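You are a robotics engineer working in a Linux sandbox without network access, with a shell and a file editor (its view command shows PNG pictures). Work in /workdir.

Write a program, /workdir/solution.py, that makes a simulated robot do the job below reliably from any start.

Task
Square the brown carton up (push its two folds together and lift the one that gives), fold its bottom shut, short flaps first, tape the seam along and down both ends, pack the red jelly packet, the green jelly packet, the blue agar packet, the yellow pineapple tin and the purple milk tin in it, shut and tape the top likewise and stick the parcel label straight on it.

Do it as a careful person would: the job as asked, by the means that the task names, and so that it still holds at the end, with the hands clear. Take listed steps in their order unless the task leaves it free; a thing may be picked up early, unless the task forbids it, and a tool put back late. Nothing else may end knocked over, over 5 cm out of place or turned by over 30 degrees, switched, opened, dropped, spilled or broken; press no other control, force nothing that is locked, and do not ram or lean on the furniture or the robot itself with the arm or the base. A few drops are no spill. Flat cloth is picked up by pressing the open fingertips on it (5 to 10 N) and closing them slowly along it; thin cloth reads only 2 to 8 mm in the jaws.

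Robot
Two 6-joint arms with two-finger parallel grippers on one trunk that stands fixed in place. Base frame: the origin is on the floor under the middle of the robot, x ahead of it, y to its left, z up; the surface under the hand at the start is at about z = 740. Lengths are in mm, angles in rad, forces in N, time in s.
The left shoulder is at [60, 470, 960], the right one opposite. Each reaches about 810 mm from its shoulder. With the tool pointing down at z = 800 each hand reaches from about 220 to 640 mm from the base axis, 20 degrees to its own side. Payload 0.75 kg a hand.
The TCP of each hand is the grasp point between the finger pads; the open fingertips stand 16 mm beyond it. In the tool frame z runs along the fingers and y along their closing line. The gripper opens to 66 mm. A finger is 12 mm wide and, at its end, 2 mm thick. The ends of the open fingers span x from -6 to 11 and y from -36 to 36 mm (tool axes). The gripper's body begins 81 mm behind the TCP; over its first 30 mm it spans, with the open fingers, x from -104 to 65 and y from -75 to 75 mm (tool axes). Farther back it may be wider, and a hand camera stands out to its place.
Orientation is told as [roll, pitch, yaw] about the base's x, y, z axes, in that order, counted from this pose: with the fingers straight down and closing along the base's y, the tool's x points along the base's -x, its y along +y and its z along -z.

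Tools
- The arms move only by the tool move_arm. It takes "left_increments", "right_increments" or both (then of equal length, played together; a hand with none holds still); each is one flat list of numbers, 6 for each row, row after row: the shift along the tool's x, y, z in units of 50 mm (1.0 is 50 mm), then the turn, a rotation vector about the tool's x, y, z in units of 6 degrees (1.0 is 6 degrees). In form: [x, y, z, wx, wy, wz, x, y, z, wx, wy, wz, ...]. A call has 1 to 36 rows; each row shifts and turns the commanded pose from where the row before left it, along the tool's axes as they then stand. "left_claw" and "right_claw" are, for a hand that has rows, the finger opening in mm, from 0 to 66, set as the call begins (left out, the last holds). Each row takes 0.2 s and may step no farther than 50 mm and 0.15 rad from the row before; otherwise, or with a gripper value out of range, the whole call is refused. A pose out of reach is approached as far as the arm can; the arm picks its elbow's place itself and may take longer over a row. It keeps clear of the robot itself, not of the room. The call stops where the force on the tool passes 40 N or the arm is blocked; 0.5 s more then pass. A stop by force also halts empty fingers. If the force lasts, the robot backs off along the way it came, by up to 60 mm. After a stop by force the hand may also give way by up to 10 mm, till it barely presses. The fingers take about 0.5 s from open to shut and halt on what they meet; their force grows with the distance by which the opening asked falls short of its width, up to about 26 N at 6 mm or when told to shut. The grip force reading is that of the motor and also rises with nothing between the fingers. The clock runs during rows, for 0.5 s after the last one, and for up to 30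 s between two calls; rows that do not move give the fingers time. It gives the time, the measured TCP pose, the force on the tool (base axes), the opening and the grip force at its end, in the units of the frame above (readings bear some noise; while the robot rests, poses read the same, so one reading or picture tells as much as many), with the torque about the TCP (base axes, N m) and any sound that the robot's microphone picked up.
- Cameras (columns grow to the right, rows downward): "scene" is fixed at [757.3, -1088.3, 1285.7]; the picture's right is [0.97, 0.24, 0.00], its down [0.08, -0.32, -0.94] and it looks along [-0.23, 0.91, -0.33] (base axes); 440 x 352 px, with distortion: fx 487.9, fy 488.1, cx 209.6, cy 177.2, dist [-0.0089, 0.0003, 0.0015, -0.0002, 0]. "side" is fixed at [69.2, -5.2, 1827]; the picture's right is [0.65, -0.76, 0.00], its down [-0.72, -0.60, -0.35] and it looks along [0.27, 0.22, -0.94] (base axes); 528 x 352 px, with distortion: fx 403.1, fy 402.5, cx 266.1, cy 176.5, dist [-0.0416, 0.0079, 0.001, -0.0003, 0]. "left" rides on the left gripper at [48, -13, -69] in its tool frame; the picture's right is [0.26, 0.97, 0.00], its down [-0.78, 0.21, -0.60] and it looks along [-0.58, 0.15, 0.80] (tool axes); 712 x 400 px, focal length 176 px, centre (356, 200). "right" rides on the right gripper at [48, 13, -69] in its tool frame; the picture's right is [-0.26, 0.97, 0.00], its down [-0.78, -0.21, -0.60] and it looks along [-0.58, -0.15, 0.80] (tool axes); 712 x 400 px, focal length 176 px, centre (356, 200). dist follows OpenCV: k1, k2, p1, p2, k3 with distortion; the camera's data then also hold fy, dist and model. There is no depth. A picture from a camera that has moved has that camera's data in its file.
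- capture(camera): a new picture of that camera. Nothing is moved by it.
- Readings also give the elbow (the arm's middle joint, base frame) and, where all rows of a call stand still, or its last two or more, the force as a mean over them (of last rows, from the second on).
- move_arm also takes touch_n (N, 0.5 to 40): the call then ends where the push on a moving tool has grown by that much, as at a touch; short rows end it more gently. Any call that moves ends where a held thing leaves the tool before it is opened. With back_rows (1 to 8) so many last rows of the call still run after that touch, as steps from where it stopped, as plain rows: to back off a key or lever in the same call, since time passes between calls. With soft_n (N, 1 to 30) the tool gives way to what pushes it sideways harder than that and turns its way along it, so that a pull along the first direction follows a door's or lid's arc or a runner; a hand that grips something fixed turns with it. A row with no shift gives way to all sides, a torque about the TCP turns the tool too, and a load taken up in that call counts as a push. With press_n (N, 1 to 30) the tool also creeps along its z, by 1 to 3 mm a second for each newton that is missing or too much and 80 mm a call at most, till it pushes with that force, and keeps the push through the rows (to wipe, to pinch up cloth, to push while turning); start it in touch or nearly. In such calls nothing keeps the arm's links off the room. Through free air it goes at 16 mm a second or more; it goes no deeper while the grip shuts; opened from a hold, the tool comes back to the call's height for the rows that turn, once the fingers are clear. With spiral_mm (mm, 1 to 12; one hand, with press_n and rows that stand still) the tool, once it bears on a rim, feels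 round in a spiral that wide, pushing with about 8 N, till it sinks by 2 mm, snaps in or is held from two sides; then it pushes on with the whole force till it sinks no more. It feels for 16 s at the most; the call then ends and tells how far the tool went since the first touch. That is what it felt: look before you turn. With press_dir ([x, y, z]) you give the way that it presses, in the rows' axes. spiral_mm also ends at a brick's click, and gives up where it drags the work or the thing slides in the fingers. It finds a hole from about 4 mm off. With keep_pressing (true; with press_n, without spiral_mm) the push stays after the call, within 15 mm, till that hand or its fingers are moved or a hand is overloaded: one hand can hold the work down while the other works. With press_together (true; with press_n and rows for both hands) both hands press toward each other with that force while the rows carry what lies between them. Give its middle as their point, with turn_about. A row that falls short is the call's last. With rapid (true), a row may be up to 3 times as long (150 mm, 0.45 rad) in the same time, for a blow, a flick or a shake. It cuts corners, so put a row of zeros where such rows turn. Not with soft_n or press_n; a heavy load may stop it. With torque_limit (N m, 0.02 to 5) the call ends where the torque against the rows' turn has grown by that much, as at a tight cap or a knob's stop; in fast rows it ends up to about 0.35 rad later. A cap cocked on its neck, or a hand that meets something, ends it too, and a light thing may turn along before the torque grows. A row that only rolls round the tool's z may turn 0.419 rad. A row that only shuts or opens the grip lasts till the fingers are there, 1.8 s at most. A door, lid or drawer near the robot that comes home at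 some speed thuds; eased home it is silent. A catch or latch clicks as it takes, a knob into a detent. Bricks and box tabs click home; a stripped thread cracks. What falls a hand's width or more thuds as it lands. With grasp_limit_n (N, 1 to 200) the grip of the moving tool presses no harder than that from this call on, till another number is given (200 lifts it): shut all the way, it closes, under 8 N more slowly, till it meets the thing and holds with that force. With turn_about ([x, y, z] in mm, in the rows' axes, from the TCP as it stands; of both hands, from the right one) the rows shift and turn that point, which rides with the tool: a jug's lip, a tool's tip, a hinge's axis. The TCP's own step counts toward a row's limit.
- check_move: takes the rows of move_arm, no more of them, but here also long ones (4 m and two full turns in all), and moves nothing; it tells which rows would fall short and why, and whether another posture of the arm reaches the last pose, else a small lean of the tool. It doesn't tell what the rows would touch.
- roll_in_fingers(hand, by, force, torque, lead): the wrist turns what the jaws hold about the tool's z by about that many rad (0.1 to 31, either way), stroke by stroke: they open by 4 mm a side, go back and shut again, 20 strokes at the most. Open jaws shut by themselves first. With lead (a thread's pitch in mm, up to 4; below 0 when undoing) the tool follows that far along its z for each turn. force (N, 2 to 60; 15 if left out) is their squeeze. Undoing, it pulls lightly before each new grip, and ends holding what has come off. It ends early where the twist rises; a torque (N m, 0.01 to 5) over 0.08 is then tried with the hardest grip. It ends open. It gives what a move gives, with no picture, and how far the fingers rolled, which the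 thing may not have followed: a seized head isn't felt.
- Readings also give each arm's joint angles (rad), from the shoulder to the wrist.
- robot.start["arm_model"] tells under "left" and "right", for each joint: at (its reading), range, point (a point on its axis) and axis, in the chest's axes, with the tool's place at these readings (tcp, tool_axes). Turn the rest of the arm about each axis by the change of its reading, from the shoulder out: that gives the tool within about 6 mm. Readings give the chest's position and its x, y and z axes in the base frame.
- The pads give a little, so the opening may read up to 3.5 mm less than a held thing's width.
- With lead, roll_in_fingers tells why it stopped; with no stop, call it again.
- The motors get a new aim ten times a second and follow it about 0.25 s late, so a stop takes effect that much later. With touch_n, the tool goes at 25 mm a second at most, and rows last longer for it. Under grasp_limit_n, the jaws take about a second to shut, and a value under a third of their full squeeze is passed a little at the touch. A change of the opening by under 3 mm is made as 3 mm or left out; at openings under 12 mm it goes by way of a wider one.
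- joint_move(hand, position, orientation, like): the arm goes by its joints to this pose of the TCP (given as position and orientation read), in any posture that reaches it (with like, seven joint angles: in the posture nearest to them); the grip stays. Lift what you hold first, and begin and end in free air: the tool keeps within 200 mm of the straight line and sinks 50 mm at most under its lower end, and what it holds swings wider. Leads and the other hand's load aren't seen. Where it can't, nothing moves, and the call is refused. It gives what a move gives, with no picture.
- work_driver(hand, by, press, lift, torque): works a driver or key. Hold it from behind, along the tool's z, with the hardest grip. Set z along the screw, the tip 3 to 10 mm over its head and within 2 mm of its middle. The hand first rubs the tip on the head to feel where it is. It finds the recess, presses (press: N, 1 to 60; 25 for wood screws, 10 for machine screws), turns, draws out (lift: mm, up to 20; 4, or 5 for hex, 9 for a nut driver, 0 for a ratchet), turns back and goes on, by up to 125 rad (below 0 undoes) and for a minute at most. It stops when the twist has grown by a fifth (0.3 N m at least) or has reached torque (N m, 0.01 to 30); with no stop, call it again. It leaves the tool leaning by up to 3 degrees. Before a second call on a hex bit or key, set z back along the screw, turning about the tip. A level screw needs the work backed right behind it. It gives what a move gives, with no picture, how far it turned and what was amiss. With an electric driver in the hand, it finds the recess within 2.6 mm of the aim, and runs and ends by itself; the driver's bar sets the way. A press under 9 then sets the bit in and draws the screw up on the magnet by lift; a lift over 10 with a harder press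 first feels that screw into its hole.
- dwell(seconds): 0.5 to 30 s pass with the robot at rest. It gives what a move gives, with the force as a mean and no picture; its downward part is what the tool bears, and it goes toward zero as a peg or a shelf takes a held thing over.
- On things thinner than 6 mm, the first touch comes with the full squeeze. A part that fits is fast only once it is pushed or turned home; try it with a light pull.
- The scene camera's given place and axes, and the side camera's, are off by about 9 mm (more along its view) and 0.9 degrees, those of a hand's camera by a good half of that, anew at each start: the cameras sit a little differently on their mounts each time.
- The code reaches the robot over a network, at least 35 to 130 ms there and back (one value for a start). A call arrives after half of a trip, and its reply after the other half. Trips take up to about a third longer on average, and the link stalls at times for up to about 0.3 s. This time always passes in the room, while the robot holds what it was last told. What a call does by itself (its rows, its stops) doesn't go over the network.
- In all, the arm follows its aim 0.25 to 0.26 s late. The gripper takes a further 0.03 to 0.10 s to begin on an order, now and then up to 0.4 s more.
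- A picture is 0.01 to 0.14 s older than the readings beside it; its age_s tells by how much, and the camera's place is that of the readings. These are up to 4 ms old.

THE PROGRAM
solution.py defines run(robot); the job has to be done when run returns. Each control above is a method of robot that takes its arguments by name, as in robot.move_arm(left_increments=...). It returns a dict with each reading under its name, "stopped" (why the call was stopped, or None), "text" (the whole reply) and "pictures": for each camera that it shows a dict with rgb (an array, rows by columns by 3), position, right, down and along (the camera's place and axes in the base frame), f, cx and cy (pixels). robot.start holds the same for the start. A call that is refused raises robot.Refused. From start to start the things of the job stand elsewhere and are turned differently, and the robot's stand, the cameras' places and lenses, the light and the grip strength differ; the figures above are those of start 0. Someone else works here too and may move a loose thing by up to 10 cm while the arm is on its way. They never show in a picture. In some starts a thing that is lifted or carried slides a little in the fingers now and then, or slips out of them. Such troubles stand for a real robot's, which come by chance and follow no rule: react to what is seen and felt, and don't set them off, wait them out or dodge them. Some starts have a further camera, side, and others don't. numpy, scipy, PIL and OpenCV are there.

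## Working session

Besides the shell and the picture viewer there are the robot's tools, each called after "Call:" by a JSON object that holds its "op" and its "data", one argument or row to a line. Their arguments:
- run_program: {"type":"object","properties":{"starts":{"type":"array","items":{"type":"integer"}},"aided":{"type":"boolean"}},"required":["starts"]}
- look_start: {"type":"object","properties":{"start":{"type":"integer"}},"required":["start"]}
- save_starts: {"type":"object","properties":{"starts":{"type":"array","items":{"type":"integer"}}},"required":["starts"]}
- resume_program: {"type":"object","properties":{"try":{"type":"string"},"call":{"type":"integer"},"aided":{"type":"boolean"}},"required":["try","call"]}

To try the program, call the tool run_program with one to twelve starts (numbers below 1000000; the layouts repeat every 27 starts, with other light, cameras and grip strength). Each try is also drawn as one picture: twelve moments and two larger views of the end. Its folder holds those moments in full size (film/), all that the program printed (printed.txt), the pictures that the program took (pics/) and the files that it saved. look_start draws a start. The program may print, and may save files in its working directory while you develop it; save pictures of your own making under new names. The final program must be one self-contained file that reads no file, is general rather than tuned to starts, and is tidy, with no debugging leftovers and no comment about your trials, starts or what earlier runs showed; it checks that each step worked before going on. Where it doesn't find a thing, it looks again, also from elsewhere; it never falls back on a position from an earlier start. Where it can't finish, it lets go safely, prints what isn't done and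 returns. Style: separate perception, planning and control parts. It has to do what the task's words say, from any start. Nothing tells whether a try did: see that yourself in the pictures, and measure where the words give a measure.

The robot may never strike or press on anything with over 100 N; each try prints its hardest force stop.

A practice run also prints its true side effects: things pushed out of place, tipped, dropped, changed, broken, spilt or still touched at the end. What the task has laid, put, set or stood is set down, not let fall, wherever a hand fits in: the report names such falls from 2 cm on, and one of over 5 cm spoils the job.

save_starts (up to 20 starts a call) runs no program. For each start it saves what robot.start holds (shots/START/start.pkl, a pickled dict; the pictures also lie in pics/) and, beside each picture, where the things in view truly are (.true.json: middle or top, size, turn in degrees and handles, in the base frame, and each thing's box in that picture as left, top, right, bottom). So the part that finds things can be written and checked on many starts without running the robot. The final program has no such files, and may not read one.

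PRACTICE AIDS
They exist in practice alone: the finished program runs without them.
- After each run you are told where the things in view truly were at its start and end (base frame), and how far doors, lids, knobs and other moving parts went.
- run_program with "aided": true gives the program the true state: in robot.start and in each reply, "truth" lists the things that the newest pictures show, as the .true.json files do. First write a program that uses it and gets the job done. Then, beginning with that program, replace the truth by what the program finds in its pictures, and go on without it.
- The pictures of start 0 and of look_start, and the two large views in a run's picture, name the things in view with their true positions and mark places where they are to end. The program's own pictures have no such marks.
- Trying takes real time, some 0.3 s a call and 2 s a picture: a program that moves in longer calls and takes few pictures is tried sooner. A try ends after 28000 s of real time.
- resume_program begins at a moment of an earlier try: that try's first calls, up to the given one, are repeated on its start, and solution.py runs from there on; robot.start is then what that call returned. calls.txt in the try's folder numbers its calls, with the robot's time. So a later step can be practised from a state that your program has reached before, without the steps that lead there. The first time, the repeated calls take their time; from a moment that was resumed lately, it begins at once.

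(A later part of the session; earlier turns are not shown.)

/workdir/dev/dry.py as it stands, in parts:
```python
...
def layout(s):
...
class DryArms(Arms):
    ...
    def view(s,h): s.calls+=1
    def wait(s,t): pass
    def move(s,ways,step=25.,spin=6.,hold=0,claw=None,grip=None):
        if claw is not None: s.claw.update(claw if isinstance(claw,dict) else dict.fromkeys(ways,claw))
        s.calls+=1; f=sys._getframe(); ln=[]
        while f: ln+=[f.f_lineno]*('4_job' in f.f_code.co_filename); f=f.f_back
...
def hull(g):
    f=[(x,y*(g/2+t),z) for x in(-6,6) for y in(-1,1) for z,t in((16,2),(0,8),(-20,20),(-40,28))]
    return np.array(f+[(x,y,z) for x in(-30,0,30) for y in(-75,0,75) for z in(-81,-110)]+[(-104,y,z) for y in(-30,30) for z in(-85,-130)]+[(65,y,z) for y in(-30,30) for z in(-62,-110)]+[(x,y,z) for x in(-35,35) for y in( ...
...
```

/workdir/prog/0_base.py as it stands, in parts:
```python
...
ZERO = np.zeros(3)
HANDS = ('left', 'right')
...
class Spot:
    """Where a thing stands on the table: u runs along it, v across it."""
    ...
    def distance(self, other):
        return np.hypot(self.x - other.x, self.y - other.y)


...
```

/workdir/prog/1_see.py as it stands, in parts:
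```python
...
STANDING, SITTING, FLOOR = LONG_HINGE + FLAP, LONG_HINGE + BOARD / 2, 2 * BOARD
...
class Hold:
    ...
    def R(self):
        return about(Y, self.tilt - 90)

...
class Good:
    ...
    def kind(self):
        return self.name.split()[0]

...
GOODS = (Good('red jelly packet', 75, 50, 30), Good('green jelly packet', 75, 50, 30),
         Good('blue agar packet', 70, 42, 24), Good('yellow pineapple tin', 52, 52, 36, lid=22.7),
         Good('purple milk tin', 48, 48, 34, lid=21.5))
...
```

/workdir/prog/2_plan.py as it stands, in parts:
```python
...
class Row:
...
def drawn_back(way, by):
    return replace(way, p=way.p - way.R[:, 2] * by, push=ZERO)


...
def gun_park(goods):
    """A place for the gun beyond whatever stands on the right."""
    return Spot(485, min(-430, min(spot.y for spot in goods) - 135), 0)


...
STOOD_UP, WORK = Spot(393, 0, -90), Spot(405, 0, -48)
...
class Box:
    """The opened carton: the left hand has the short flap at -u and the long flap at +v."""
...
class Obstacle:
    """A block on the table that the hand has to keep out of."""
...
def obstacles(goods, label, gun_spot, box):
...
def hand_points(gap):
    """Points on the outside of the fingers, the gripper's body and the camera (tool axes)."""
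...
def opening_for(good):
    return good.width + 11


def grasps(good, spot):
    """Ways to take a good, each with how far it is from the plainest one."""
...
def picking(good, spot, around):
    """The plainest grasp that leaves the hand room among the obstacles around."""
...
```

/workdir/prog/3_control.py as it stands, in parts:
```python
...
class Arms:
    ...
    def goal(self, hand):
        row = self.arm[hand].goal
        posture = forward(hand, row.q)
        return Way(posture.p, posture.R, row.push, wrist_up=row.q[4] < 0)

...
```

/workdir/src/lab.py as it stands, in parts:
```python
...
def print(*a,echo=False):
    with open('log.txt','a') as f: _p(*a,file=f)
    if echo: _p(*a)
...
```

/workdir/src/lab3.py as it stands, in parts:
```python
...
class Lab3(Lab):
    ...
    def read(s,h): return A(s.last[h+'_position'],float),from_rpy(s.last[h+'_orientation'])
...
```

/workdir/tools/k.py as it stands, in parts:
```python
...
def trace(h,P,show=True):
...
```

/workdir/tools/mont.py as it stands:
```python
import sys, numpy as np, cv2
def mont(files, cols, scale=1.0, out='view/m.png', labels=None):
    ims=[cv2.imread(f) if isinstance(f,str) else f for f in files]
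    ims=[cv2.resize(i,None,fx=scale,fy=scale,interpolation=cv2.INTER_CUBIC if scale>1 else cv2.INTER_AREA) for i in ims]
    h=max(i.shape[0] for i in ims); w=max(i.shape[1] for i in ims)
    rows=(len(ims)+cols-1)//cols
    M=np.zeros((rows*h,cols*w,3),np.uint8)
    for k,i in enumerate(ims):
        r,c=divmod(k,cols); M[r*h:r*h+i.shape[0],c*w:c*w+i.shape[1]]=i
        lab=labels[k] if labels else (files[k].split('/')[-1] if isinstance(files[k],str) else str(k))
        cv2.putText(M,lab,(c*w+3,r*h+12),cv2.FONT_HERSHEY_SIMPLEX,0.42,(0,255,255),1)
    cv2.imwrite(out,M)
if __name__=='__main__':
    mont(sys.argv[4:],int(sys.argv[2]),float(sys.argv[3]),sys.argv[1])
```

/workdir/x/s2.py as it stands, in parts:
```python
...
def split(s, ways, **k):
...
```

```bash
cd /workdir && cat prog/1_see.py | sed -n 1,350p
```

```text
# ======================================================================================
# Perception
# ======================================================================================

# ---- Cameras -------------------------------------------------------------------------

FINGERS_OPEN = ([(0, 116), (130, 130), (305, 136), (322, 160), (190, 400), (0, 400)],
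                [(404, 168), (430, 166), (520, 220), (640, 236), (712, 280), (712, 400), (450, 400)])
FINGERS_ANY = ([(0, 116), (130, 130), (330, 136), (712, 190), (712, 400), (0, 400)],)
CALIBRATION_SPREAD = np.r_[[0.6 * DEG] * 3, [2 * DEG] * 3, [4.0] * 3, [0.35 * DEG] * 3]
VIEW_SPREAD = np.r_[[0.4] * 3, [0.08 * DEG] * 3]


class Calibration:
    """Per hand: six joint offsets, the camera's shift and turn on its mount, and its tint."""

    def __init__(self):
        self.values = {hand: np.zeros(12) for hand in HANDS}
        self.tint = {hand: np.zeros(2) for hand in HANDS}
        self.light = dict.fromkeys(HANDS, 180.0)

    def joints(self, hand):
        return self.values[hand][:6]


class View:
    """One picture of a hand camera, with the joint readings that go with it."""

    def __init__(self, hand, q, gap, picture, calibration):
        self.hand, self.q, self.calibration = hand, q, calibration
        self.rgb = np.asarray(picture['rgb'], np.float32)
        self.f, self.centre = picture['f'], vec(picture['cx'], picture['cy']) - 0.5
        read = forward(hand, q)
        axes = np.column_stack([picture['right'], picture['down'], picture['along']])
        self.mount_p = read.R.T @ (vec(*picture['position']) - read.p)
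        self.mount_R = read.R.T @ Rotation.from_matrix(axes).as_matrix()
        self.free = np.ones(self.rgb.shape[:2], np.uint8)
        for outline in FINGERS_OPEN if gap > 63 else FINGERS_ANY:
            cv2.fillPoly(self.free, [np.array(outline, np.int32)], 0)
        if hand == 'right':
            self.free = self.free[:, ::-1].copy()
        smooth = cv2.GaussianBlur(self.rgb, (0, 0), 0.8) + 3
        self.bright = smooth.max(2)
        self.chroma = np.log(smooth[..., :2] / smooth[..., 1:])
        self.maps = {}
        self.place()

    def place(self):
        values = self.calibration.values[self.hand]
        self.tool = forward(self.hand, self.q + values[:6])
        self.p = self.tool.p + self.tool.R @ (self.mount_p + values[6:9])
        self.R = self.tool.R @ turn(values[9:]) @ self.mount_R

    def twist_by_calibration(self):
        return np.hstack([self.tool.jacobian(self.p), np.kron(np.eye(2), self.tool.R)])

    def project(self, points):
        """Pixels of points; what lies behind the camera lands far outside the picture."""
        seen = (points - self.p) @ self.R
        depth = seen[..., 2:]
        return np.where(depth > 10, self.centre + self.f * seen[..., :2] / np.maximum(depth, 10), -1e4)

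    def rays(self, pixels):
        return np.c_[(pixels - self.centre) / self.f, np.ones(len(pixels))] @ self.R.T

    def shows(self, pixels):
        height, width = self.free.shape
        column, row = np.rint(np.clip(pixels, -1, 9999)).astype(int).T
        inside = (column > 0) & (row > 0) & (column < width - 1) & (row < height - 1)
        return (inside & (self.free[row * inside, column * inside] > 0)).T

    def colour(self, kind):
        """For each pixel, from 0 to 1, how much it looks like this kind of surface."""
        if kind not in self.maps:
            a, b = np.moveaxis(self.chroma - self.calibration.tint[self.hand].astype(np.float32), 2, 0)
            value = COLOURS[kind](a, b, self.bright / self.calibration.light[self.hand]).astype(np.float32)
            if kind in PRINTED:
                value = cv2.morphologyEx(value, cv2.MORPH_CLOSE, np.ones((5, 5), np.uint8))
            self.maps[kind] = value
        return self.maps[kind]

    def sample(self, image, pixels):
        return map_coordinates(image, [pixels[..., 1], pixels[..., 0]], order=1, mode='nearest')

    def colour_at(self, kind, points):
        """The colour's values at points, and which of them are in view."""
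        pixels = self.project(points)
        return self.sample(self.colour(kind), pixels), self.shows(pixels)


# ---- Colours: a = log(red / green) and b = log(green / blue), both less the table's ----

def ramp(value, zero, one):
    return np.clip((value - zero) / (one - zero), 0, 1)


def brownness(a, b, light, most):
    along, off = (0.135 * a + 0.2 * b) / 0.0582, np.abs(0.2 * a - 0.135 * b) / 0.241
    return (ramp(along, 0.15, 0.8) * ramp(along, most + 0.5, most) * ramp(light, 0.1, 0.16)
            * ramp(off - 0.05 * along, 0.08, 0.04))


def hue(direction, width, weak, strong):
    """A colour that lies within width degrees of a direction in the plane of a and b."""
    def likeness(a, b, light):
        along, off = a * cos(direction) + b * sin(direction), b * cos(direction) - a * sin(direction)
        return (ramp(along, weak, strong) * ramp(np.abs(off) - along * np.tan(width * DEG), 0.08, 0.02)
                * ramp(light, 0.05, 0.1))
    return likeness


def whiteness(a, b, light):
    """Cool and bright, and not much duller than its like close by, as a sheen on the feeder is."""
    white = ramp(light, 0.38, 0.6) * ramp(a + b, -0.06, -0.14) * ramp(np.hypot(a, b), 0.4, 0.3)
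    brightest = cv2.dilate(cv2.blur(light * white, (5, 5)), np.ones((31, 31), np.uint8))
    return white * ramp(light / (brightest + 0.01), 0.55, 0.75)


PRINTED = ('red', 'green', 'blue', 'label')
COLOURS = {
    'gun': hue(-6, 14, 0.15, 0.45),
    'red': hue(-14, 14, 0.15, 0.5),
    'green': hue(142, 22, 0.1, 0.35),
    'blue': hue(240, 16, 0.25, 0.45),
    'yellow': hue(79, 10, 0.2, 0.5),
    'purple': hue(-62, 20, 0.15, 0.35),
    'label': whiteness,
    'pale': lambda a, b, light: np.log(light + 0.05) - 3 * np.hypot(a + 0.08, b + 0.08),
    'card': lambda a, b, light: brownness(a, b, light, 1.7),
    'taped card': lambda a, b, light: brownness(a, b, light, 6.0),
    'tape': lambda a, b, light: (brownness(a, b, light, 6.0) - brownness(a, b, light, 2.2)) * ramp(light, 0.3, 0.5),
    'robot': lambda a, b, light: ramp(light, 0.45, 0.35) * ramp(a + b, 0.2, 0.05),
}


def measure_tint(views):
    """The table's colour and brightness as these views of one camera show it."""
    points = np.array([(x, y, TABLE) for x in range(320, 680, 12) for y in range(-500, 500, 12)], float)
    found = []
    for view in views:
        pixels = view.project(points)
        column, row = pixels[view.shows(pixels)].astype(int).T
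        found.append(np.c_[view.chroma[row, column], view.bright[row, column]])
    found = np.concatenate(found)
    found = found[found[:, 2] > 0.6 * np.percentile(found[:, 2], 70)]
    warmth = found[:, 0] + found[:, 1]
    table = found[np.abs(warmth - np.percentile(warmth, 35)) < 0.1]
    return np.median(table[:, :2], axis=0), float(np.median(table[:, 2]))


# ---- Shapes: a model is a list of (prism, axes, place) ---------------------------------

class Prism:
    """A convex outline, counter-clockwise in x and y, drawn out along z.

    One that isn't coloured only hides what lies behind it.
    """

    def __init__(self, outline, low, high, spacing, coloured=True):
        self.coloured = coloured
        outline = np.array(outline, float)
        n = len(outline)
        sides = np.roll(outline, -1, 0) - outline
        outward = np.c_[sides[:, 1], -sides[:, 0], np.zeros(n)] / np.linalg.norm(sides, axis=1)[:, None]
        self.normals = np.vstack([outward, -Z, Z])
        self.offsets = np.r_[(outward[:, :2] * outline).sum(1), -low, high]
        points, directions, faces = [], [], []
        for i in range(n):
            a, b = outline[i], outline[(i + 1) % n]
            for start, end, pair in ((vec(*a, low), vec(*b, low), (i, n)),
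                                     (vec(*a, high), vec(*b, high), (i, n + 1)),
                                     (vec(*a, low), vec(*a, high), (i, (i - 1) % n))):
                count = int(round(np.linalg.norm(end - start) / spacing))
                points += [start + (end - start) * (k + 0.5) / count for k in range(count)]
                directions += [unit(end - start)] * count
                faces += [pair] * count
        self.points, self.directions, self.faces = map(np.array, (points, directions, faces))

    def rim(self, eye):
        """Which edge points lie on the outline as seen from eye."""
        facing = self.normals @ eye > self.offsets
        return (facing[self.faces[:, 0]] != facing[self.faces[:, 1]]) & self.coloured

    def depth(self, eye, rays):
        """How far along each ray it is met; infinite where it isn't."""
        slope = rays @ self.normals.T
        reach = (self.offsets - self.normals @ eye) / np.where(np.abs(slope) < 1e-9, 1e-9, slope)
        enter = np.where(slope < 0, reach, 0).max(1)
        return np.where(enter < np.where(slope >= 0, reach, np.inf).min(1), enter, np.inf)


def block(xs, ys, zs, spacing=6.0, coloured=True):
    corners = [(xs[0], ys[0]), (xs[1], ys[0]), (xs[1], ys[1]), (xs[0], ys[1])]
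    return Prism(corners, *zs, spacing, coloured)


def drum(radius, zs, x=0.0, y=0.0, coloured=True):
    corners = [(x + radius * cos(a), y + radius * sin(a)) for a in range(0, 360, 10)]
    return Prism(corners, *zs, radius * 10 * DEG, coloured)


def standing(shapes, spot, height=0.0):
    return [(shape, about(Z, spot.yaw), spot.at(height=height)) for shape in shapes]


def depth_of(model, eye, rays):
    return np.min([shape.depth((eye - p) @ R, rays @ R) for shape, R, p in model], axis=0)


# The carton: inner length and width, board, flap length, and the hinges' heights over its middle.
LENGTH, WIDTH, BOARD, FLAP = 210.0, 150.0, 3.5, 75.5
LONG_HINGE, SHORT_HINGE = 45.5, 42.0
HALF_LENGTH, HALF_WIDTH = LENGTH / 2 + BOARD, WIDTH / 2 + BOARD
STANDING, SITTING, FLOOR = LONG_HINGE + FLAP, LONG_HINGE + BOARD / 2, 2 * BOARD
WALLS = [block((0, side), (-BOARD, 0), (-hinge, hinge))
         for side, hinge in ((LENGTH, LONG_HINGE), (WIDTH, SHORT_HINGE))]
FLAPS = [block((4, side - 4), (-BOARD / 2, BOARD / 2), (0, FLAP)) for side in (LENGTH, WIDTH)]


def carton(spot, middle, shear=90.0, flaps=(0, 0, 0, 0)):
    """The carton with its middle so high over the table, or lying on a long wall (None).

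    flaps are the upper ones' angles, inward from upright: near, right, far and left.
    """
    across = WIDTH * vec(cos(shear), sin(shear), 0)
    corners = [-X * LENGTH / 2, X * LENGTH / 2, X * LENGTH / 2 + across, -X * LENGTH / 2 + across]
    if middle is None:
        R, p = about(Z, spot.yaw) @ about(X, 90), spot.at(height=BOARD + 1)
    else:
        R = about(Z, spot.yaw)
        p = spot.at(height=middle) - R @ across / 2
    model = []
    for i, (corner, way) in enumerate(zip(corners, (0, shear, 180, 180 + shear))):
        wall, hinge = R @ about(Z, way), (LONG_HINGE, SHORT_HINGE)[i % 2]
        start = p + R @ corner
        model.append((WALLS[i % 2], wall, start))
        model.append((FLAPS[i % 2], wall @ about(X, -flaps[i]), start + wall @ vec(0, -BOARD / 2, hinge)))
        model.append((FLAPS[i % 2], wall @ about(X, -90 if middle == SITTING else 180),
                      start + wall @ vec(0, -BOARD / 2, -hinge)))
    return model


# The tape gun, in its own axes: x along the handle toward the roller, z along the roll's axle.
GUN_END, GUN_AXIS, ROLLER = 153.0, 29.0, vec(144, -33, -5)
HANDLE = Prism([(10.2, -12), (10.2, 12), (7.5, 15), (-7.5, 15), (-10.2, 12), (-10.2, -12), (-7.5, -15),
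                (7.5, -15)], -148.5, -19, 4.0)
GUN_PARTS = [drum(36.5, (25.5, 26), 39, 27), drum(53, (-25, 24), 39, 27, coloured=False),
             block((-40, 100), (-16, 46), (-29, -26), coloured=False)]


def gun(R, p):
    return [(HANDLE, R @ np.column_stack([Y, Z, X]), p)] + [(shape, R, p) for shape in GUN_PARTS]


def lying_gun(spot, flipped):
    """The gun with its roller ahead along the spot's u, or turned end over end."""
    return gun(about(Z, spot.yaw) @ about(Y, 180 * flipped), spot.at(height=GUN_AXIS))


@dataclass(frozen=True)
class Hold:
    """How the gun lies in the fingers: its angle to them, and its middle in the tool's axes."""
    tilt: float
    x: float
    z: float

    @property
    def R(self):
        return about(Y, self.tilt - 90)

    @property
    def roller(self):
        return vec(self.x, 0, self.z) + self.R @ ROLLER

    def model(self, tool):
        return gun(tool.R @ self.R, tool.p + tool.R @ vec(self.x, 0, self.z))


USUAL_HOLD = Hold(53.0, 47.0, 40.0)


@dataclass(frozen=True)
class Good:
    """A thing to be packed; a tin has the radius of its lid's coloured middle."""
    name: str
    length: float
    width: float
    height: float
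    lid: float = 0.0

    @property
    def kind(self):
        return self.name.split()[0]

    def shapes(self):
        x, y, z = self.length / 2, self.width / 2, self.height
        if self.lid:
            return [drum(self.lid, (z - 0.5, z))]
        return [block((-x, x), (-0.42 * y, y), (z - 0.5, z), 3), block((-x, 0.5 - x), (-y, y), (0, z), 3),
                block((x - 0.5, x), (-y, y), (0, z), 3),
                block((1 - x, x - 1), (1 - y, y - 1), (0, z - 1), coloured=False)]


GOODS = (Good('red jelly packet', 75, 50, 30), Good('green jelly packet', 75, 50, 30),
         Good('blue agar packet', 70, 42, 24), Good('yellow pineapple tin', 52, 52, 36, lid=22.7),
         Good('purple milk tin', 48, 48, 34, lid=21.5))
LABEL_LENGTH, LABEL_WIDTH, FEEDER = 114.0, 76.0, 75.0
LABEL = [block((-LABEL_LENGTH / 2, LABEL_LENGTH / 2), (-LABEL_WIDTH / 2, LABEL_WIDTH / 2), (-0.2, 0), 4)]


# ---- Fitting a model's outline to pictures ---------------------------------------------

@dataclass
class Outline:
    """Points on a model's outline in one view."""
    part: np.ndarray
    local: np.ndarray
    pixels: np.ndarray
    outward: np.ndarray

    def points(self, model):
        R, p = (np.array([piece[i] for piece in model]) for i in (1, 2))
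        return np.einsum('nij,nj->ni', R[self.part], self.local) + p[self.part]


def outline_of(view, model):
    """The outline of a model's coloured parts, as far as it is in view."""
    coloured, others = ([piece for piece in model if piece[0].coloured == flag] for flag in (True, False))
    rims = [shape.rim((view.p - p) @ R) for shape, R, p in model]
    part = np.concatenate([np.full(rim.sum(), i) for i, rim in enumerate(rims)])
    local = np.concatenate([shape.points[rim] for (shape, _, _), rim in zip(model, rims)])
    along = np.concatenate([shape.directions[rim] @ R.T for (shape, R, _), rim in zip(model, rims)])
    points = Outline(part, local, None, None).points(model)
    pixels = view.project(points)
    tangent = view.project(points + along) - pixels
    size = np.linalg.norm(tangent, axis=1)
    keep = np.flatnonzero(view.shows(pixels) & (size > 0.1) & (size < 30))
    normal = tangent[keep, ::-1] * (1, -1) / size[keep, None]
    ahead, behind = (depth_of(coloured, view.p, view.rays(pixels[keep] + k * normal)) < np.inf
                     for k in (0.7, -0.7))
    normal[ahead] *= -1
    good = (ahead != behind) & (depth_of(coloured, view.p, view.rays(pixels[keep] + 3 * normal)) == np.inf)
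    if others:
        good &= depth_of(others, view.p, points[keep] - view.p) > 0.98
    keep = keep[good]
    return Outline(part[keep], local[keep], pixels[keep], normal[good])


def find_edges(view, outline, kind, reach):
```

```bash
cd /workdir && cat prog/1_see.py | sed -n 351,670p; cat dev/harness.py; cat dev/lib.py
```

```text
    """How far outward of each outline point the colour ends, and how clearly (0 to 1)."""
    offsets = np.arange(-reach - 3, reach + 4)
    line = outline.pixels[:, None] + offsets[:, None] * outline.outward[:, None]
    inside = view.sample(view.colour(kind), line)
    barred = ~view.shows(line)
    if kind != 'label':
        barred |= view.sample(view.colour('robot'), line) > 0.5
    score = (inside[:, :-6] + inside[:, 1:-5] - inside[:, 5:-1] - inside[:, 6:]) / 2
    score += 0.3 * (inside[:, 2:-4] - inside[:, 4:-2])
    score[barred[:, :-6] | barred[:, 6:]] = 0
    best = (score * (1 - 0.4 * np.abs(offsets[3:-3]) / reach)).argmax(1)
    rows = np.arange(len(best))
    near = line[rows[:, None], best[:, None] + np.arange(7)]
    colours = np.stack([view.sample(view.rgb[..., c], near) for c in range(3)], axis=-1)
    colours = np.concatenate([colours, np.full((len(best), 7, 1), 14.0)], axis=-1)
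    pure = colours[:, [0, 6]]
    mix = np.linalg.solve(pure @ pure.transpose(0, 2, 1) + 1e-3 * np.eye(2), pure @ colours.transpose(0, 2, 1))
    share = np.clip(mix[:, 0] / np.maximum(mix.sum(1), 0.05), 0, 1)
    shift = offsets[3:-3][best] - 2.5 + share[:, 1:6].sum(1)
    hidden = barred[:, reach:reach + 7].any(1)
    return shift, ramp(score[rows, best], 0.3, 0.8), hidden


def pixel_gradient(view, points, direction):
    """How the pixel of each point moves along its direction as the point moves."""
    seen = (points - view.p) @ view.R
    depth = seen[:, 2:]
    return (view.f * np.c_[direction, -(direction * seen[:, :2]).sum(1) / depth[:, 0]] / depth) @ view.R.T


@dataclass
class Fit:
    values: np.ndarray
    spread: np.ndarray
    match: float
    count: int

    @property
    def spot(self):
        return Spot(*self.values[:3])


def fit(views, build, start, spread, kind, reaches=(8, 5, 3, 3), calibration=None):
    """Move the values of build(values) till its outline lies on the colour's edges.

    With a calibration, that is fitted too. match is the share of the outline that is found.
    """
    start, n = np.array(start, float), len(start)
    values = start.copy()
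    prior = np.r_[spread, CALIBRATION_SPREAD, CALIBRATION_SPREAD] if calibration else np.array(spread, float)
    for reach in reaches:
        model = build(values)
        nudged = [build(values + 0.05 * e) for e in np.eye(n)]
        systems, seen = [], 0
        for view in views:
            outline = outline_of(view, model)
            if len(outline.part) < 3:
                continue
            shift, clear, hidden = find_edges(view, outline, kind, reach)
            seen += (~hidden | (clear > 0)).sum()
            points = outline.points(model)
            gradient = pixel_gradient(view, points, outline.outward)
            by_camera = -np.c_[gradient, np.cross(points - view.p, gradient)]
            J = np.zeros((len(points), len(prior)))
            for i, other in enumerate(nudged):
                J[:, i] = (gradient * (outline.points(other) - points)).sum(1) / 0.05
            if calibration:
                first = n + 12 * HANDS.index(view.hand)
                J[:, first:first + 12] = by_camera @ view.twist_by_calibration()
            systems.append((J * prior, by_camera * VIEW_SPREAD, shift, clear))
        gone = np.r_[values - start, *calibration.values.values()] if calibration else values - start
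        change, covariance, errors = solve_robustly(systems, gone / prior, max(0.6, reach / 5))
        change *= prior
        values += change[:n]
        if calibration:
            for i, hand in enumerate(HANDS):
                calibration.values[hand] += change[n + 12 * i:n + 12 * i + 12]
            for view in views:
                view.place()
    found = int((errors < 1.5).sum())
    return Fit(values, (np.sqrt(np.diag(covariance)) * prior)[:n], found / max(seen, 1), found)


def solve_robustly(systems, gone, scale):
    """Least squares that lets strays go and lets each camera lie a little off its place."""
    errors = [np.zeros(len(system[2])) for system in systems]
    for width in (8 * scale, 3 * scale, 1.5 * scale, scale, scale):
        H, g, kept = np.eye(len(gone)), -gone, []
        for (J, C, shift, clear), error in zip(systems, errors):
            weight = clear / (1 + (error / width) ** 2) ** 2 / (1.3 * scale) ** 2
            Jw, Cw = J.T * weight, C.T * weight
            own = np.linalg.solve(Cw @ C + np.eye(6), Cw)
            H = H + Jw @ J - Jw @ C @ (own @ J)
            g = g + Jw @ shift - Jw @ C @ (own @ shift)
            kept.append(own)
        change = np.linalg.solve(H, g)
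        errors = [left - C @ (own @ left) for (J, C, shift, _), own in zip(systems, kept)
                  for left in [shift - J @ change]]
    errors = [np.where(system[3] > 0, np.abs(error), 99) for system, error in zip(systems, errors)]
    return change, np.linalg.inv(H), np.concatenate(errors + [[]])


# ---- Finding things --------------------------------------------------------------------

CELL, SEARCH_RADIUS = 2.0, 160.0


def plan_of(views, kind, height, near=None):
    """The colour on a level plane, from -0.5 to 0.5, and 0 where no view shows it."""
    reach = SEARCH_RADIUS + 180
    xs, ys = ((200, 760), (-760, 760)) if near is None else ((c - reach, c + reach) for c in (near.x, near.y))
    x, y = np.meshgrid(np.arange(*xs, CELL), np.arange(*ys, CELL))
    points = np.stack([x, y, np.full_like(x, TABLE + height)], -1)
    total, weights = np.zeros((2, *x.shape))
    for view in views:
        value, shown = view.colour_at(kind, points)
        weight = shown * max(view.p[2] - TABLE - height, 1) ** 1.5 / np.linalg.norm(points - view.p, axis=-1) ** 2.5
        total += (value - 0.5) * weight
        weights += weight
    return points, (total / np.maximum(weights, 1e-12)).astype(np.float32)


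def footprint(model):
    """A model at the origin, seen from above, as a pattern: plus inside, minus around it."""
    coloured = [piece for piece in model if piece[0].coloured]
    size = max(np.linalg.norm((shape.points @ R.T + p)[:, :2], axis=1).max() for shape, R, p in coloured)
    steps = CELL * np.arange(-(size // CELL) - 8, size // CELL + 9)
    x, y = np.meshgrid(steps, steps)
    rays = np.c_[x.ravel(), y.ravel(), np.full(x.size, -1e5)]
    inside = (depth_of(coloured, Z * (TABLE + 1e5), rays) < np.inf).reshape(x.shape).astype(np.uint8)
    around = cv2.dilate(inside, cv2.getStructuringElement(cv2.MORPH_ELLIPSE, (15, 15))) - inside
    return (inside / inside.sum() - around / around.sum()).astype(np.float32)


def likely_spots(views, build, kind, height, near=None, yaws=range(-180, 180, 10), avoid=None):
    """Where the model's footprint fits the colour best: up to three spots, the likeliest first."""
    points, plan = plan_of(views, kind, height, near)
    pattern = footprint(build(Spot(0, 0, 0)))
    middle = (len(pattern) // 2,) * 2
    scores = np.array([cv2.filter2D(plan, -1, cv2.warpAffine(pattern, cv2.getRotationMatrix2D(middle, -yaw, 1),
                                                             pattern.shape), borderType=cv2.BORDER_CONSTANT)
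                       for yaw in yaws])
    best = scores.max(0)

    def within(spot, radius):
        return np.hypot(points[..., 0] - spot.x, points[..., 1] - spot.y) < radius
    if near:
        best[~within(near, SEARCH_RADIUS)] = 0
    if avoid:
        best[within(avoid, 170)] = 0
    spots, least = [], max(0.15, 0.6 * best.max())
    while len(spots) < 3 and best.max() > least:
        cell = np.unravel_index(best.argmax(), best.shape)
        spots.append(Spot(*points[cell][:2], yaws[scores[:, cell[0], cell[1]].argmax()]))
        best[within(spots[-1], 30)] = 0
    return spots


def best_fit(views, build, guesses, spread, kind, reaches=(12, 8, 5, 3, 3), least=0.6):
    """The best of the fits that begin at these guesses, or None where none is convincing."""
    fits = [fit(views, build, guess, spread, kind, reaches) for guess in guesses]
    fits = [f for f in fits if f.match >= least and f.count >= 20 and f.spread[:2].max() < 4]
    return max(fits, key=lambda f: f.match * f.count ** 0.2, default=None)


@dataclass(frozen=True)
class Sought:
    """A thing on the table: its model at a spot, its colour and the height of its top."""
    name: str
    build: Callable
    kind: str
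    height: float
    yaws: range = range(-90, 90, 6)

    def guess(self, views, near=None, avoid=None):
        return likely_spots(views, self.build, self.kind, self.height, near, self.yaws, avoid)

    def find(self, views, near):
        found = best_fit(views, lambda v: self.build(Spot(*v)), map(astuple, self.guess(views, near)),
                         (10, 10, 10), self.kind, (7, 5, 3, 3))
        return found and found.spot


def sought_gun(flipped):
    return Sought('tape gun', lambda spot: lying_gun(spot, flipped), 'gun', GUN_AXIS + 15)


def sought_good(good, floor=0.0):
    shapes = good.shapes()
    return Sought(good.name, lambda spot: standing(shapes, spot, floor), good.kind, floor + good.height,
                  range(1) if good.lid else range(-180, 0, 10))


def sought_label(height=FEEDER, yaws=range(-48, 49, 6)):
    return Sought('label', lambda spot: standing(LABEL, spot, height), 'label', height, yaws)


SOUGHT_CARTON = Sought('carton', lambda spot: carton(spot, None, 2.0), 'card', 8, range(-180, 0, 6))


def find_good(views, good, near):
    """A packet's colour leaves out a pale stripe, which may run along either side."""
    sought = sought_good(good)
    spot = sought.find(views, near)
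    if spot is None or good.lid:
        return spot
    turned = spot.shifted(v=0.29 * good.width, yaw=180)

    def paleness(s):
        stripe = np.array([s.at(u, v * good.width, good.height) for u in range(-28, 29, 4) for v in (-0.42, -0.3)])
        return sum(np.median(view.colour_at('pale', stripe)[0]) for view in views)
    if paleness(turned) > paleness(spot):
        spot = fit(views, lambda v: sought.build(Spot(*v)), astuple(turned), (5, 5, 5), good.kind, (4, 3, 3)).spot
    return replace(spot, yaw=wrap(spot.yaw, -90, 180))


def find_gun(views, near, flipped):
    """The gun's spot and whether it lies flipped: unflipped, it shows its coloured hub."""
    for state in (False, True):
        spot = sought_gun(state).find(views, near.shifted(u=168 * (flipped - state)))
        if spot and (state or coloured_at(views, 'gun', spot.at(39, 27, GUN_AXIS + 26), 22) > 0.6):
            return spot, state
    return None


def coloured_at(views, kind, point, radius):
    """What share of a level ring round a point has the colour."""
    ring = np.array([point + radius * vec(cos(a), sin(a), 0) for a in range(0, 360, 20)])
    values = np.concatenate([value[shown] for value, shown in (view.colour_at(kind, ring) for view in views)])
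    return (values > 0.5).mean() if len(values) else 0.0


def find_hold(views, tool):
    found = best_fit(views, lambda v: Hold(*v).model(tool), [astuple(USUAL_HOLD)], (8, 10, 10), 'gun',
                     (20, 12, 8, 5, 3, 3), 0.5)
    return found and Hold(*found.values)


def calibrate(views, calibration):
    """Fit the arms' and the cameras' errors to the flat carton; gives its spot, or None."""
    for hand in HANDS:
        calibration.values[hand][:] = 0
    for view in views:
        view.place()
    for hand in HANDS:
        calibration.tint[hand], calibration.light[hand] = measure_tint([v for v in views if v.hand == hand])
    for spot in SOUGHT_CARTON.guess(views)[:1]:
        found = fit(views, lambda v: SOUGHT_CARTON.build(Spot(*v)), astuple(spot), (30, 30, 10),
                    'card', (30, 24, 16, 10, 6, 4, 3, 3), calibration=calibration)
        if found.match > 0.75:
            return found.spot
    return None


def find_lying(views, near, shear):
    """The carton on a long wall: values are that wall's spot and the shear."""
    guesses = [(*astuple(near), guess) for guess in (shear, 80, 55, 25)]
    guesses += [(*astuple(spot), 2) for spot in SOUGHT_CARTON.guess(views, near)[:1]]
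    return best_fit(views, lambda v: carton(Spot(*v[:3]), None, v[3]), guesses, (20, 20, 10, 15), 'card',
                    (24, 16, 10, 6, 4, 3), 0.7)


def find_box(views, guess, middle, flaps, kind='card'):
    """The opened carton near a guess: values are its spot, its shear and its upper flaps' angles."""
    def build(v):
        return carton(Spot(*v[:3]), middle, v[3], v[4:])

    def search(spots, least):
        return best_fit(views, build, [(*astuple(spot), 90, *flaps) for spot in spots],
                        (20, 20, 10, 8, *[12] * 4), kind, (24, 16, 10, 6, 4, 3), least)
    around = [guess.shifted(50 * cos(a), 50 * sin(a), 15 * cos(3 * a)) for a in range(0, 360, 60)]
    return search([guess], 0.76) or search([guess.shifted(yaw=a) for a in (0, -20, 20)] + around, 0.66)


# ---- Telling whether a step has worked -------------------------------------------------

def shows_in_box(views, good, spot):
    """Whether a solid patch of the good's colour lies within the box's walls."""
    cells = np.array([[spot.at(u, v, FLOOR + good.height) for u in range(-100, 101, 4)] for v in range(-70, 71, 4)])
    patches = (((value > 0.7) & shown).astype(np.uint8) for value, shown in
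               (view.colour_at(good.kind, cells) for view in views))
    return any(cv2.morphologyEx(patch, cv2.MORPH_OPEN, np.ones((3, 3), np.uint8)).sum() > 28 for patch in patches)


def stands_out(views, here, beside, normal):
    """Whether a face has another colour at some of its points than beside them."""
    for view in views:
        pixels = [view.project(np.array(points)) for points in (here, beside)]
        pixels = [p[view.shows(p)] for p in pixels]
        if unit(view.p - here[0]) @ normal > 0.2 and min(map(len, pixels)) > 3:
            a, b = (np.log(np.median(view.rgb[tuple(np.rint(p).astype(int).T[::-1])], axis=0) + 3) for p in pixels)
            if np.linalg.norm(a - b) > 0.12:
                return True
    return False


def shows_tape(views, spot, top):
    """Whether the middle of a level face has the tape's colour."""
    points = np.array([spot.at(u, v, top) for u in range(-60, 61, 10) for v in (-10, 10)])
    tape = np.concatenate([value[shown] for value, shown in (view.colour_at('tape', points) for view in views)])
    return (tape > 0.5).sum() > len(tape) / 2


def seam_is_taped(views, spot, top):
    """Whether tape lies on both long flaps, all along the seam."""
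    def patch(u, vs):
        return [spot.at(u + du, v, top) for du in range(-15, 16, 5) for v in vs]
    return all(stands_out(views, patch(u, (side * 6, side * 10)), patch(u, (side * 46, side * 54)), Z)
               for u in (-80, -40, 0, 40, 80) for side in (-1, 1))


def ends_are_taped(views, spot, top):
    def patch(end, vs):
        return [spot.at(end * HALF_LENGTH, v, top - under) for under in range(14, 29, 2) for v in vs]
    return all(stands_out(views, patch(end, (-10, 0, 10)), patch(end, (-54, -44, 44, 54)), end * spot.U)
               for end in (-1, 1))

# ---------------------------------------------------------------- development harness
import os, pickle, glob, time, builtins
np.set_printoptions(precision=1, suppress=True, linewidth=220)
def log(*a):
    if os.getcwd().startswith('/workdir/runs'):
        with open('log.txt', 'a') as f: builtins.print(*a, file=f)
    else: builtins.print(*a)
class Spy:
    def __init__(s, robot, n=0):
        s.r = robot; s.start = robot.start; s.n = n; s.Refused = robot.Refused; s.last = robot.start
        s.truth = {t['name']: t for t in robot.start.get('truth', [])}; s.seen = dict(s.truth); s.tag = ''; s.pic = 0
    def __getattr__(s, name):
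        def call(**k):
            r = getattr(s.r, name)(**k); s.n += 1
            if name == 'capture':
                s.seen = {t['name']: t for t in r.get('truth', [])}; s.truth.update(s.seen)
                c = k['camera']; p = r['pictures'][c]
                with open('views.pkl', 'ab') as f:
                    pickle.dump(dict(n=s.n, cam=c, tag=s.tag, seen=s.seen, reply={a: b for a, b in s.last.items() if a not in ('pictures', 'truth', 'text', 'arm_model')}, pic={a: b for a, b in p.items() if a != 'rgb'}), f)
            else: s.last = r
            return r
        return call
_move = Arms.move
def _logged(s, ways, *a, **k):
    err = None
    try: _move(s, ways, *a, **k)
    except Stopped as e: err = e
    r = s.reply; out = []
    for h in ways:
        P = s.pose(h); w = ways[h][-1] if isinstance(ways[h], list) else ways[h]
        out.append(f"{h[0]} {np.round(P.p).astype(int)} e{np.round(P.p - w.p).astype(int)} F{np.round(r[h + '_force']).astype(int)} g{r[h + '_finger_gap']:.0f}/{r[h + '_finger_force']:.0f}")
    log(f"#{s.robot.n} {s.robot.tag}", ' | '.join(out).replace('[ ', '[').replace('  ', ' ').replace('  ', ' '), r.get('heard') or '', 'STOP ' + str(err)[:110] if err else '')
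    if err: raise err
Arms.move = _logged
def fmt(x):
    if isinstance(x, Spot): return '(%.0f,%.0f,%.0f)' % astuple(x)
    if isinstance(x, Fit): return f'{np.round(x.values).astype(int)} m{x.match:.2f} n{x.count} s{x.spread[:3].max():.1f}'
    return str(x)
_bf = best_fit
def best_fit(views, build, guesses, spread, kind, *a, **k):
    f = _bf(views, build, guesses, spread, kind, *a, **k); log('   fit', kind, fmt(f)); return f
WATCH = None
def carton_truth(T):
    t = T.get('brown carton') or dict(centre='', yaw=0, tilt='')
    g = lambda n: '%.0f' % T[n]['now'] if n in T else '?'
    return f"{t['centre']} y{t['yaw']:.0f} t{t['tilt']} sh {g('brown carton right wall')} " + ' '.join(e[0] + ':' + ','.join(g(f'brown carton {w} {e} flap') for w in ('front', 'right', 'back', 'left')) for e in ('bottom', 'top'))
def peek(R, cam='scene'):
    R.capture(camera=cam); T = R.seen
    log('      T', carton_truth(T) if 'gun' not in R.tag else '', *[f"{n}{t['centre']} y{t['yaw']} t{t['tilt']}" for n, t in T.items() if WATCH and any(w in n for w in WATCH) and 'centre' in t and 'yaw' in t])
PEEK = set()
_mv = Arms.move
def _peeking(s, *a, **k):
    try: _mv(s, *a, **k)
    finally:
        if s.robot.tag in PEEK: peek(s.robot)
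Arms.move = _peeking
_lg = Job.let_go
def _let_go(s):
    import sys; log('   LETGO', repr(sys.exc_info()[1])[:100]); _lg(s)
Job.let_go = _let_go
def _watch(name):
    f = globals()[name]
    def g(*a, **k):
        r = f(*a, **k)
        if not r if name != 'shows_tape' else r: log('   CHECK', name, r)
        return r
    globals()[name] = g
for _n in 'shows_in_box seam_is_taped ends_are_taped shows_tape fit_to_tape'.split(): _watch(_n)
def fingerprint(r): return np.r_[r['time'], r['left_position'], r['right_position']]
def develop(robot, stages, resume=None):
    R = Spy(robot); job = Job(R)
    if robot.start['time'] > 0:
        best = None
        for f in sorted(glob.glob('/workdir/runs/*/after_*.pkl'))[-400:]:
            st = pickle.load(open(f, 'rb'))
            if 'print' in st: d = np.abs(st['print'] - fingerprint(robot.start)).sum()
            else:
                try: d = 0.3 + abs(float(open(os.path.dirname(f) + '/calls.txt').readlines()[st['n'] - 1].split()[1]) - robot.start['time'])
                except Exception: continue
            if best is None or d < best[0]: best = (d, f, st)
        d, f, state = best; done = f.split('after_')[1][:-4]; log('RESUMED', f[14:], round(d, 2))
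        if d > 2: print('NO MATCH', d); return
        if done in stages: stages = stages[stages.index(done) + 1:]
        R.n = state['n']; job.calibration.__dict__.update(state['cal'])
        for k, v in state['job'].items(): setattr(job, k, thaw(v))
        for h in HANDS:
            a = job.arms.arm[h]; a.command, q, push, a.drag, load = state['arm'][h]; a.goal = Row(q, push); a.load = Load(*load)
    for name in stages:
        R.tag = name
        try: getattr(job, name.rstrip('12'))()
        except Trouble as e:
            log('TROUBLE', name, repr(e)); print('TROUBLE', name, repr(e)); peek(R); return job
        log('DONE', name, R.n, carton_truth(R.truth)); print(name, R.n, end='; ')
        pickle.dump(dict(n=R.n, print=fingerprint(R.last), cal=job.calibration.__dict__, job={k: freeze(v) for k, v in job.__dict__.items() if k not in ('arms', 'calibration', 'views', 'set_down')},
                         arm={h: (a.command, a.goal.q, a.goal.push, a.drag, astuple(a.load)) for h, a in job.arms.arm.items()}), open(f'after_{name}.pkl', 'wb'))
    return job
def freeze(v):
    if isinstance(v, Box): return ('Box', (freeze(v.spot), v.middle))
    if isinstance(v, (Spot, Good, Hold)): return (type(v).__name__, astuple(v))
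    if isinstance(v, dict): return ('dict', [(freeze(a), freeze(b)) for a, b in v.items()])
    return ('raw', v)
def thaw(v):
    if v[0] == 'Box': return Box(thaw(v[1][0]), v[1][1])
    return v[1] if v[0] == 'raw' else {thaw(a): thaw(b) for a, b in v[1]} if v[0] == 'dict' else globals()[v[0]](*v[1])
import sys,glob,json,pickle,time
for f in sorted(glob.glob('/workdir/prog/[0-9]_*.py')): exec(compile(open(f).read(),f,'exec'))
np.set_printoptions(precision=2,suppress=True,linewidth=220)
sys.path.insert(0,'/workdir/tools')
from mont import mont
def rdir(r,s='*'): return sorted(glob.glob(f'/workdir/runs/{r:03d}_start{s}'))[0]
def records(d):
    f=open(d+'/views.pkl','rb'); out=[]
    while True:
        try: out.append(pickle.load(f))
        except EOFError: break
    for cam in ('left','right','scene','side'):
        rs=[r for r in out if r['cam']==cam]; fs=sorted(glob.glob(f'{d}/pics/*_{cam}.png'),key=lambda f:int(f.split('/')[-1].split('_')[0]))
        for r,f in zip(rs[::-1],fs[::-1]): r['file']=f
    return out
def rgb(r): return cv2.imread(r['file'])[:,:,::-1].copy()
def mkview(r,cal):
    h=r['cam']; v=View(h,read_joints(r['reply'],h),r['reply'][h+'_finger_gap'],dict(r['pic'],rgb=rgb(r)),cal); v.rec=r; return v
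def alltruth(recs):
    T={}
    for r in recs[::-1]: T.update(r['seen'])
    return T
def draw(view,model,kind=None,k=2,reach=3,crop=None):
    im=cv2.resize(view.rgb[:,:,::-1].astype(np.uint8),None,fx=k,fy=k,interpolation=cv2.INTER_CUBIC)
    o=outline_of(view,model)
    cl=find_edges(view,o,kind,reach) if kind and len(o.part) else None
    for i,u in enumerate(o.pixels):
        c=(255,0,0) if cl is None or cl[2][i] else (0,255,0) if cl[1][i]>0 and abs(cl[0][i])<1.5 else (0,0,255)
        cv2.circle(im,tuple(np.rint((u+.5)*k*16-8).astype(int).tolist()),14,c,-1,cv2.LINE_AA,4)
    return im[:250*k] if crop is None else im[crop[1]*k:crop[3]*k,crop[0]*k:crop[2]*k]
SETS=[(74,7)]+[(75,s) for s in (42,56,64,72,48,79)]
def calof(d):
    cal=Calibration(); cal.__dict__.update(pickle.load(open(d+'/after_survey.pkl','rb'))['cal']); return cal
def jobof(d,stage): return pickle.load(open(f'{d}/after_{stage}.pkl','rb'))['job']
```

```bash
cd /workdir && python3 - <<'E'
s=open('dev/dry.py').read()
s=s.replace("    def wait(s,t): pass\n","""    def wait(s,t): pass
    def jump(s,h,q):
        s.calls+=1; s.arm[h].goal=Row(q,ZERO); s.trace.append((s.tag,[0],{h:s.arm[h].goal.q for h in HANDS},dict(s.claw)))
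""")
open('dev/dry.py','w').write(s)
E
time python3 dev/dry.py "park_gun square stand_up fold_bottom tape1 turn_box fill fold_top tape2 return_gun stick_label" 2>&1 | tail -50
```

```text
('park_gun', 'r reach') 7 layout 13 line [179]
('square', 'l feeder') 14 layout 25 line [271, 38, 280]
('square', 'r purple') 11 layout 14 line [227, 242, 268, 38, 280]
('square', 'r platform') 4 layout 15 line [202, 38, 213, 265, 38, 280]
('stand_up', 'l reach') 4 layout 0 line [299, 38, 305]
('stand_up', 'l platform') -2 layout 6 line [297, 38, 305]
('stand_up', 'r reach') 4 layout 0 line [299, 38, 305]
('stand_up', 'r platform') -2 layout 7 line [297, 38, 305]
('fill', 'hands') 4 layout 0 line [485, 38, 492, 543]
('fill', 'l reach') 9 layout 10 line [524, 520, 38, 539, 545]
('fill', 'l feeder') 0 layout 9 line [511, 38, 539, 545]
('fill', 'l platform') -15 layout 4 line [511, 38, 539, 545]
('fill', 'r reach') 13 layout 0 line [524, 520, 38, 539, 545]
('fold_top', 'hands') 12 layout 0 line [558, 38, 566]
('stick_label', 'l platform') 0 layout 0 line [589, 38, 601]
calls 307 rows 2525
real	1m24.860s
user	1m24.191s
sys	0m0.153s
```

```bash
cd /workdir && cat > /tmp/a.py <<'E'
import sys; sys.argv=['x','']
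exec(open('/workdir/dev/dry.py').read().split("if __name__")[0])
for s in range(27):
    L=layout(s); goods=dict(L['goods']); out=[]
    for g in GOODS:
        spot=goods.pop(g); obs=obstacles(goods,L['label'],gun_park(L['goods'].values()),Box(WORK,SITTING))
        way=picking(g,spot,obs); pts=hand_points(opening_for(g)); sw=np.vstack([pts@way.R.T+drawn_back(way,b).p for b in (0,28,55)])
        H=hull(opening_for(g))@way.R.T+way.p
        pl=Obstacle(Spot(100,0,0),200,1200,120).distance(H)
        i=[k for k,(w,o) in enumerate(grasps(g,spot)) if np.allclose(w.p,way.p) and np.allclose(w.R,way.R)][0]
        out.append(f"{g.kind[0]}({spot.x:.0f},{spot.y:.0f},{spot.yaw:.0f}) o{grasps(g,spot)[i][1]:.1f} c{min(o.distance(sw) for o in obs):.0f} p{pl:.0f}")
    print(s,' | '.join(out))
E
python3 /tmp/a.py; ls shots/4/pics
```

```text
0 r(320,434,-92) o0.0 c19 p45 | g(415,393,-104) o0.8 c7 p131 | b(442,517,-71) o0.0 c26 p157 | y(337,554,0) o0.0 c116 p56 | p(399,-297,0) o1.3 c15 p119
1 r(325,339,-96) o0.0 c17 p52 | g(415,306,-100) o3.5 c8 p129 | b(400,415,-94) o0.8 c7 p140 | y(330,453,0) o0.0 c94 p49 | p(373,-392,0) o1.3 c15 p93
2 r(325,335,-70) o0.0 c15 p28 | g(404,353,-93) o2.0 c10 p125 | b(434,491,-98) o0.5 c7 p159 | y(319,475,0) o0.0 c71 p38 | p(364,-342,0) o1.3 c17 p84
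3 r(360,413,-109) o0.0 c16 p93 | g(450,412,-94) o0.0 c29 p176 | b(478,533,-89) o0.0 c29 p202 | y(376,523,0) o0.0 c134 p95 | p(443,-298,0) o1.3 c15 p163
4 r(306,181,-79) o2.2 c7 p-8 | g(397,225,-103) o0.5 c14 p129 | b(428,332,-68) o0.0 c36 p142 | y(312,337,0) o0.0 c76 p31 | p(370,-501,0) o1.3 c16 p90
5 r(342,278,-88) o0.8 c6 p49 | g(411,265,-89) o0.0 c17 p135 | b(434,377,-83) o0.0 c25 p154 | y(330,401,0) o0.0 c118 p49 | p(351,-435,0) o0.7 c7 p80
6 r(348,277,-92) o0.8 c4 p56 | g(415,260,-90) o0.8 c15 p122 | b(434,402,-75) o0.0 c42 p150 | y(314,392,0) o0.0 c116 p33 | p(379,-428,0) o1.3 c15 p99
7 r(299,198,-99) o0.8 c14 p13 | g(414,221,-92) o0.5 c12 p140 | b(407,323,-88) o0.0 c15 p131 | y(320,332,0) o0.0 c69 p39 | p(369,-496,0) o1.3 c16 p89
8 r(329,239,-96) o0.0 c8 p56 | g(412,267,-89) o3.2 c7 p102 | b(386,404,-104) o0.0 c30 p109 | y(304,352,0) o0.0 c91 p23 | p(383,-430,0) o1.3 c15 p103
9 r(331,286,-94) o0.0 c11 p57 | g(411,271,-94) o2.2 c6 p105 | b(436,370,-93) o0.8 c8 p142 | y(321,373,0) o0.0 c87 p40 | p(376,-450,0) o1.3 c15 p96
10 r(349,211,-87) o1.0 c6 p69 | g(462,190,-93) o2.7 c4 p158 | b(470,316,-99) o1.7 c8 p160 | y(366,337,0) o0.0 c66 p85 | p(429,-482,0) o1.3 c15 p149
11 r(332,435,-93) o0.0 c11 p58 | g(410,397,-83) o1.8 c10 p113 | b(422,554,-107) o0.5 c8 p148 | y(318,554,0) o0.0 c94 p37 | p(383,-297,0) o1.3 c15 p103
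12 r(393,280,-98) o0.8 c9 p105 | g(465,260,-90) o1.7 c14 p156 | b(460,370,-89) o0.0 c18 p184 | y(370,399,0) o0.0 c113 p89 | p(435,-427,0) o1.3 c15 p155
13 r(330,400,-103) o0.0 c12 p60 | g(414,395,-94) o1.7 c14 p108 | b(437,513,-77) o0.0 c20 p154 | y(344,551,0) o0.0 c101 p63 | p(359,-288,0) o0.0 c7 p88
14 r(356,375,-89) o0.0 c17 p80 | g(440,334,-95) o0.0 c21 p166 | b(464,470,-95) o0.8 c8 p203 | y(394,461,0) o0.0 c107 p113 | p(453,-332,0) o1.3 c15 p173
15 r(324,436,-102) o0.0 c17 p53 | g(408,388,-86) o0.8 c7 p114 | b(427,555,-81) o0.0 c13 p146 | y(338,532,0) o0.0 c68 p57 | p(359,-303,0) o1.3 c20 p79
16 r(325,286,-85) o0.0 c15 p43 | g(406,284,-99) o0.8 c20 p118 | b(422,434,-120) o0.8 c8 p134 | y(304,443,0) o0.0 c102 p23 | p(347,-398,0) o0.7 c10 p76
17 r(298,417,-104) o0.0 c17 p28 | g(392,399,-89) o0.0 c6 p116 | b(416,523,-105) o0.0 c9 p139 | y(336,528,0) o0.0 c73 p55 | p(347,-293,0) o0.7 c11 p76
18 r(362,437,-110) o0.0 c11 p95 | g(448,412,-86) o0.8 c13 p153 | b(477,529,-67) o0.0 c21 p191 | y(351,531,0) o0.0 c95 p70 | p(423,-285,0) o0.0 c10 p152
19 r(333,326,-85) o0.0 c15 p51 | g(413,301,-93) o3.5 c8 p134 | b(392,436,-84) o0.0 c16 p113 | y(299,446,0) o0.0 c92 p18 | p(395,-381,0) o1.3 c15 p115
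20 r(341,387,-102) o0.8 c10 p56 | g(415,360,-90) o0.8 c16 p122 | b(426,471,-73) o0.0 c14 p141 | y(315,492,0) o0.0 c115 p34 | p(403,-343,0) o1.3 c15 p123
21 r(339,282,-77) o0.0 c11 p48 | g(414,330,-87) o1.7 c7 p104 | b(436,435,-93) o1.7 c9 p126 | y(335,407,0) o0.0 c72 p54 | p(362,-395,0) o1.3 c18 p82
22 r(324,194,-108) o3.2 c7 p25 | g(403,228,-87) o0.0 c7 p124 | b(424,354,-99) o0.0 c41 p147 | y(310,335,0) o0.0 c74 p29 | p(398,-493,0) o1.3 c15 p118
23 r(303,331,-79) o0.0 c17 p14 | g(401,318,-86) o0.0 c17 p121 | b(438,423,-76) o0.0 c24 p155 | y(339,431,0) o0.0 c105 p58 | p(405,-395,0) o1.3 c15 p125
24 r(298,365,-86) o0.0 c21 p18 | g(409,339,-87) o0.0 c11 p130 | b(414,461,-93) o0.8 c7 p154 | y(344,492,0) o0.0 c110 p63 | p(356,-336,0) o1.3 c21 p76
25 r(308,233,-90) o0.0 c14 p33 | g(408,226,-99) o0.5 c8 p137 | b(388,338,-81) o0.8 c9 p122 | y(314,324,0) o0.0 c63 p33 | p(371,-487,0) o1.3 c16 p91
26 r(331,269,-101) o0.0 c8 p60 | g(411,234,-80) o0.0 c13 p124 | b(408,384,-123) o0.0 c18 p133 | y(322,401,0) o0.0 c129 p41 | p(372,-446,0) o1.3 c15 p92
000_left.json
000_left.png
000_left.true.json
000_right.json
000_right.png
000_right.true.json
000_scene.json
000_scene.png
000_scene.true.json
000_side.json
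000_side.png
000_side.true.json
```

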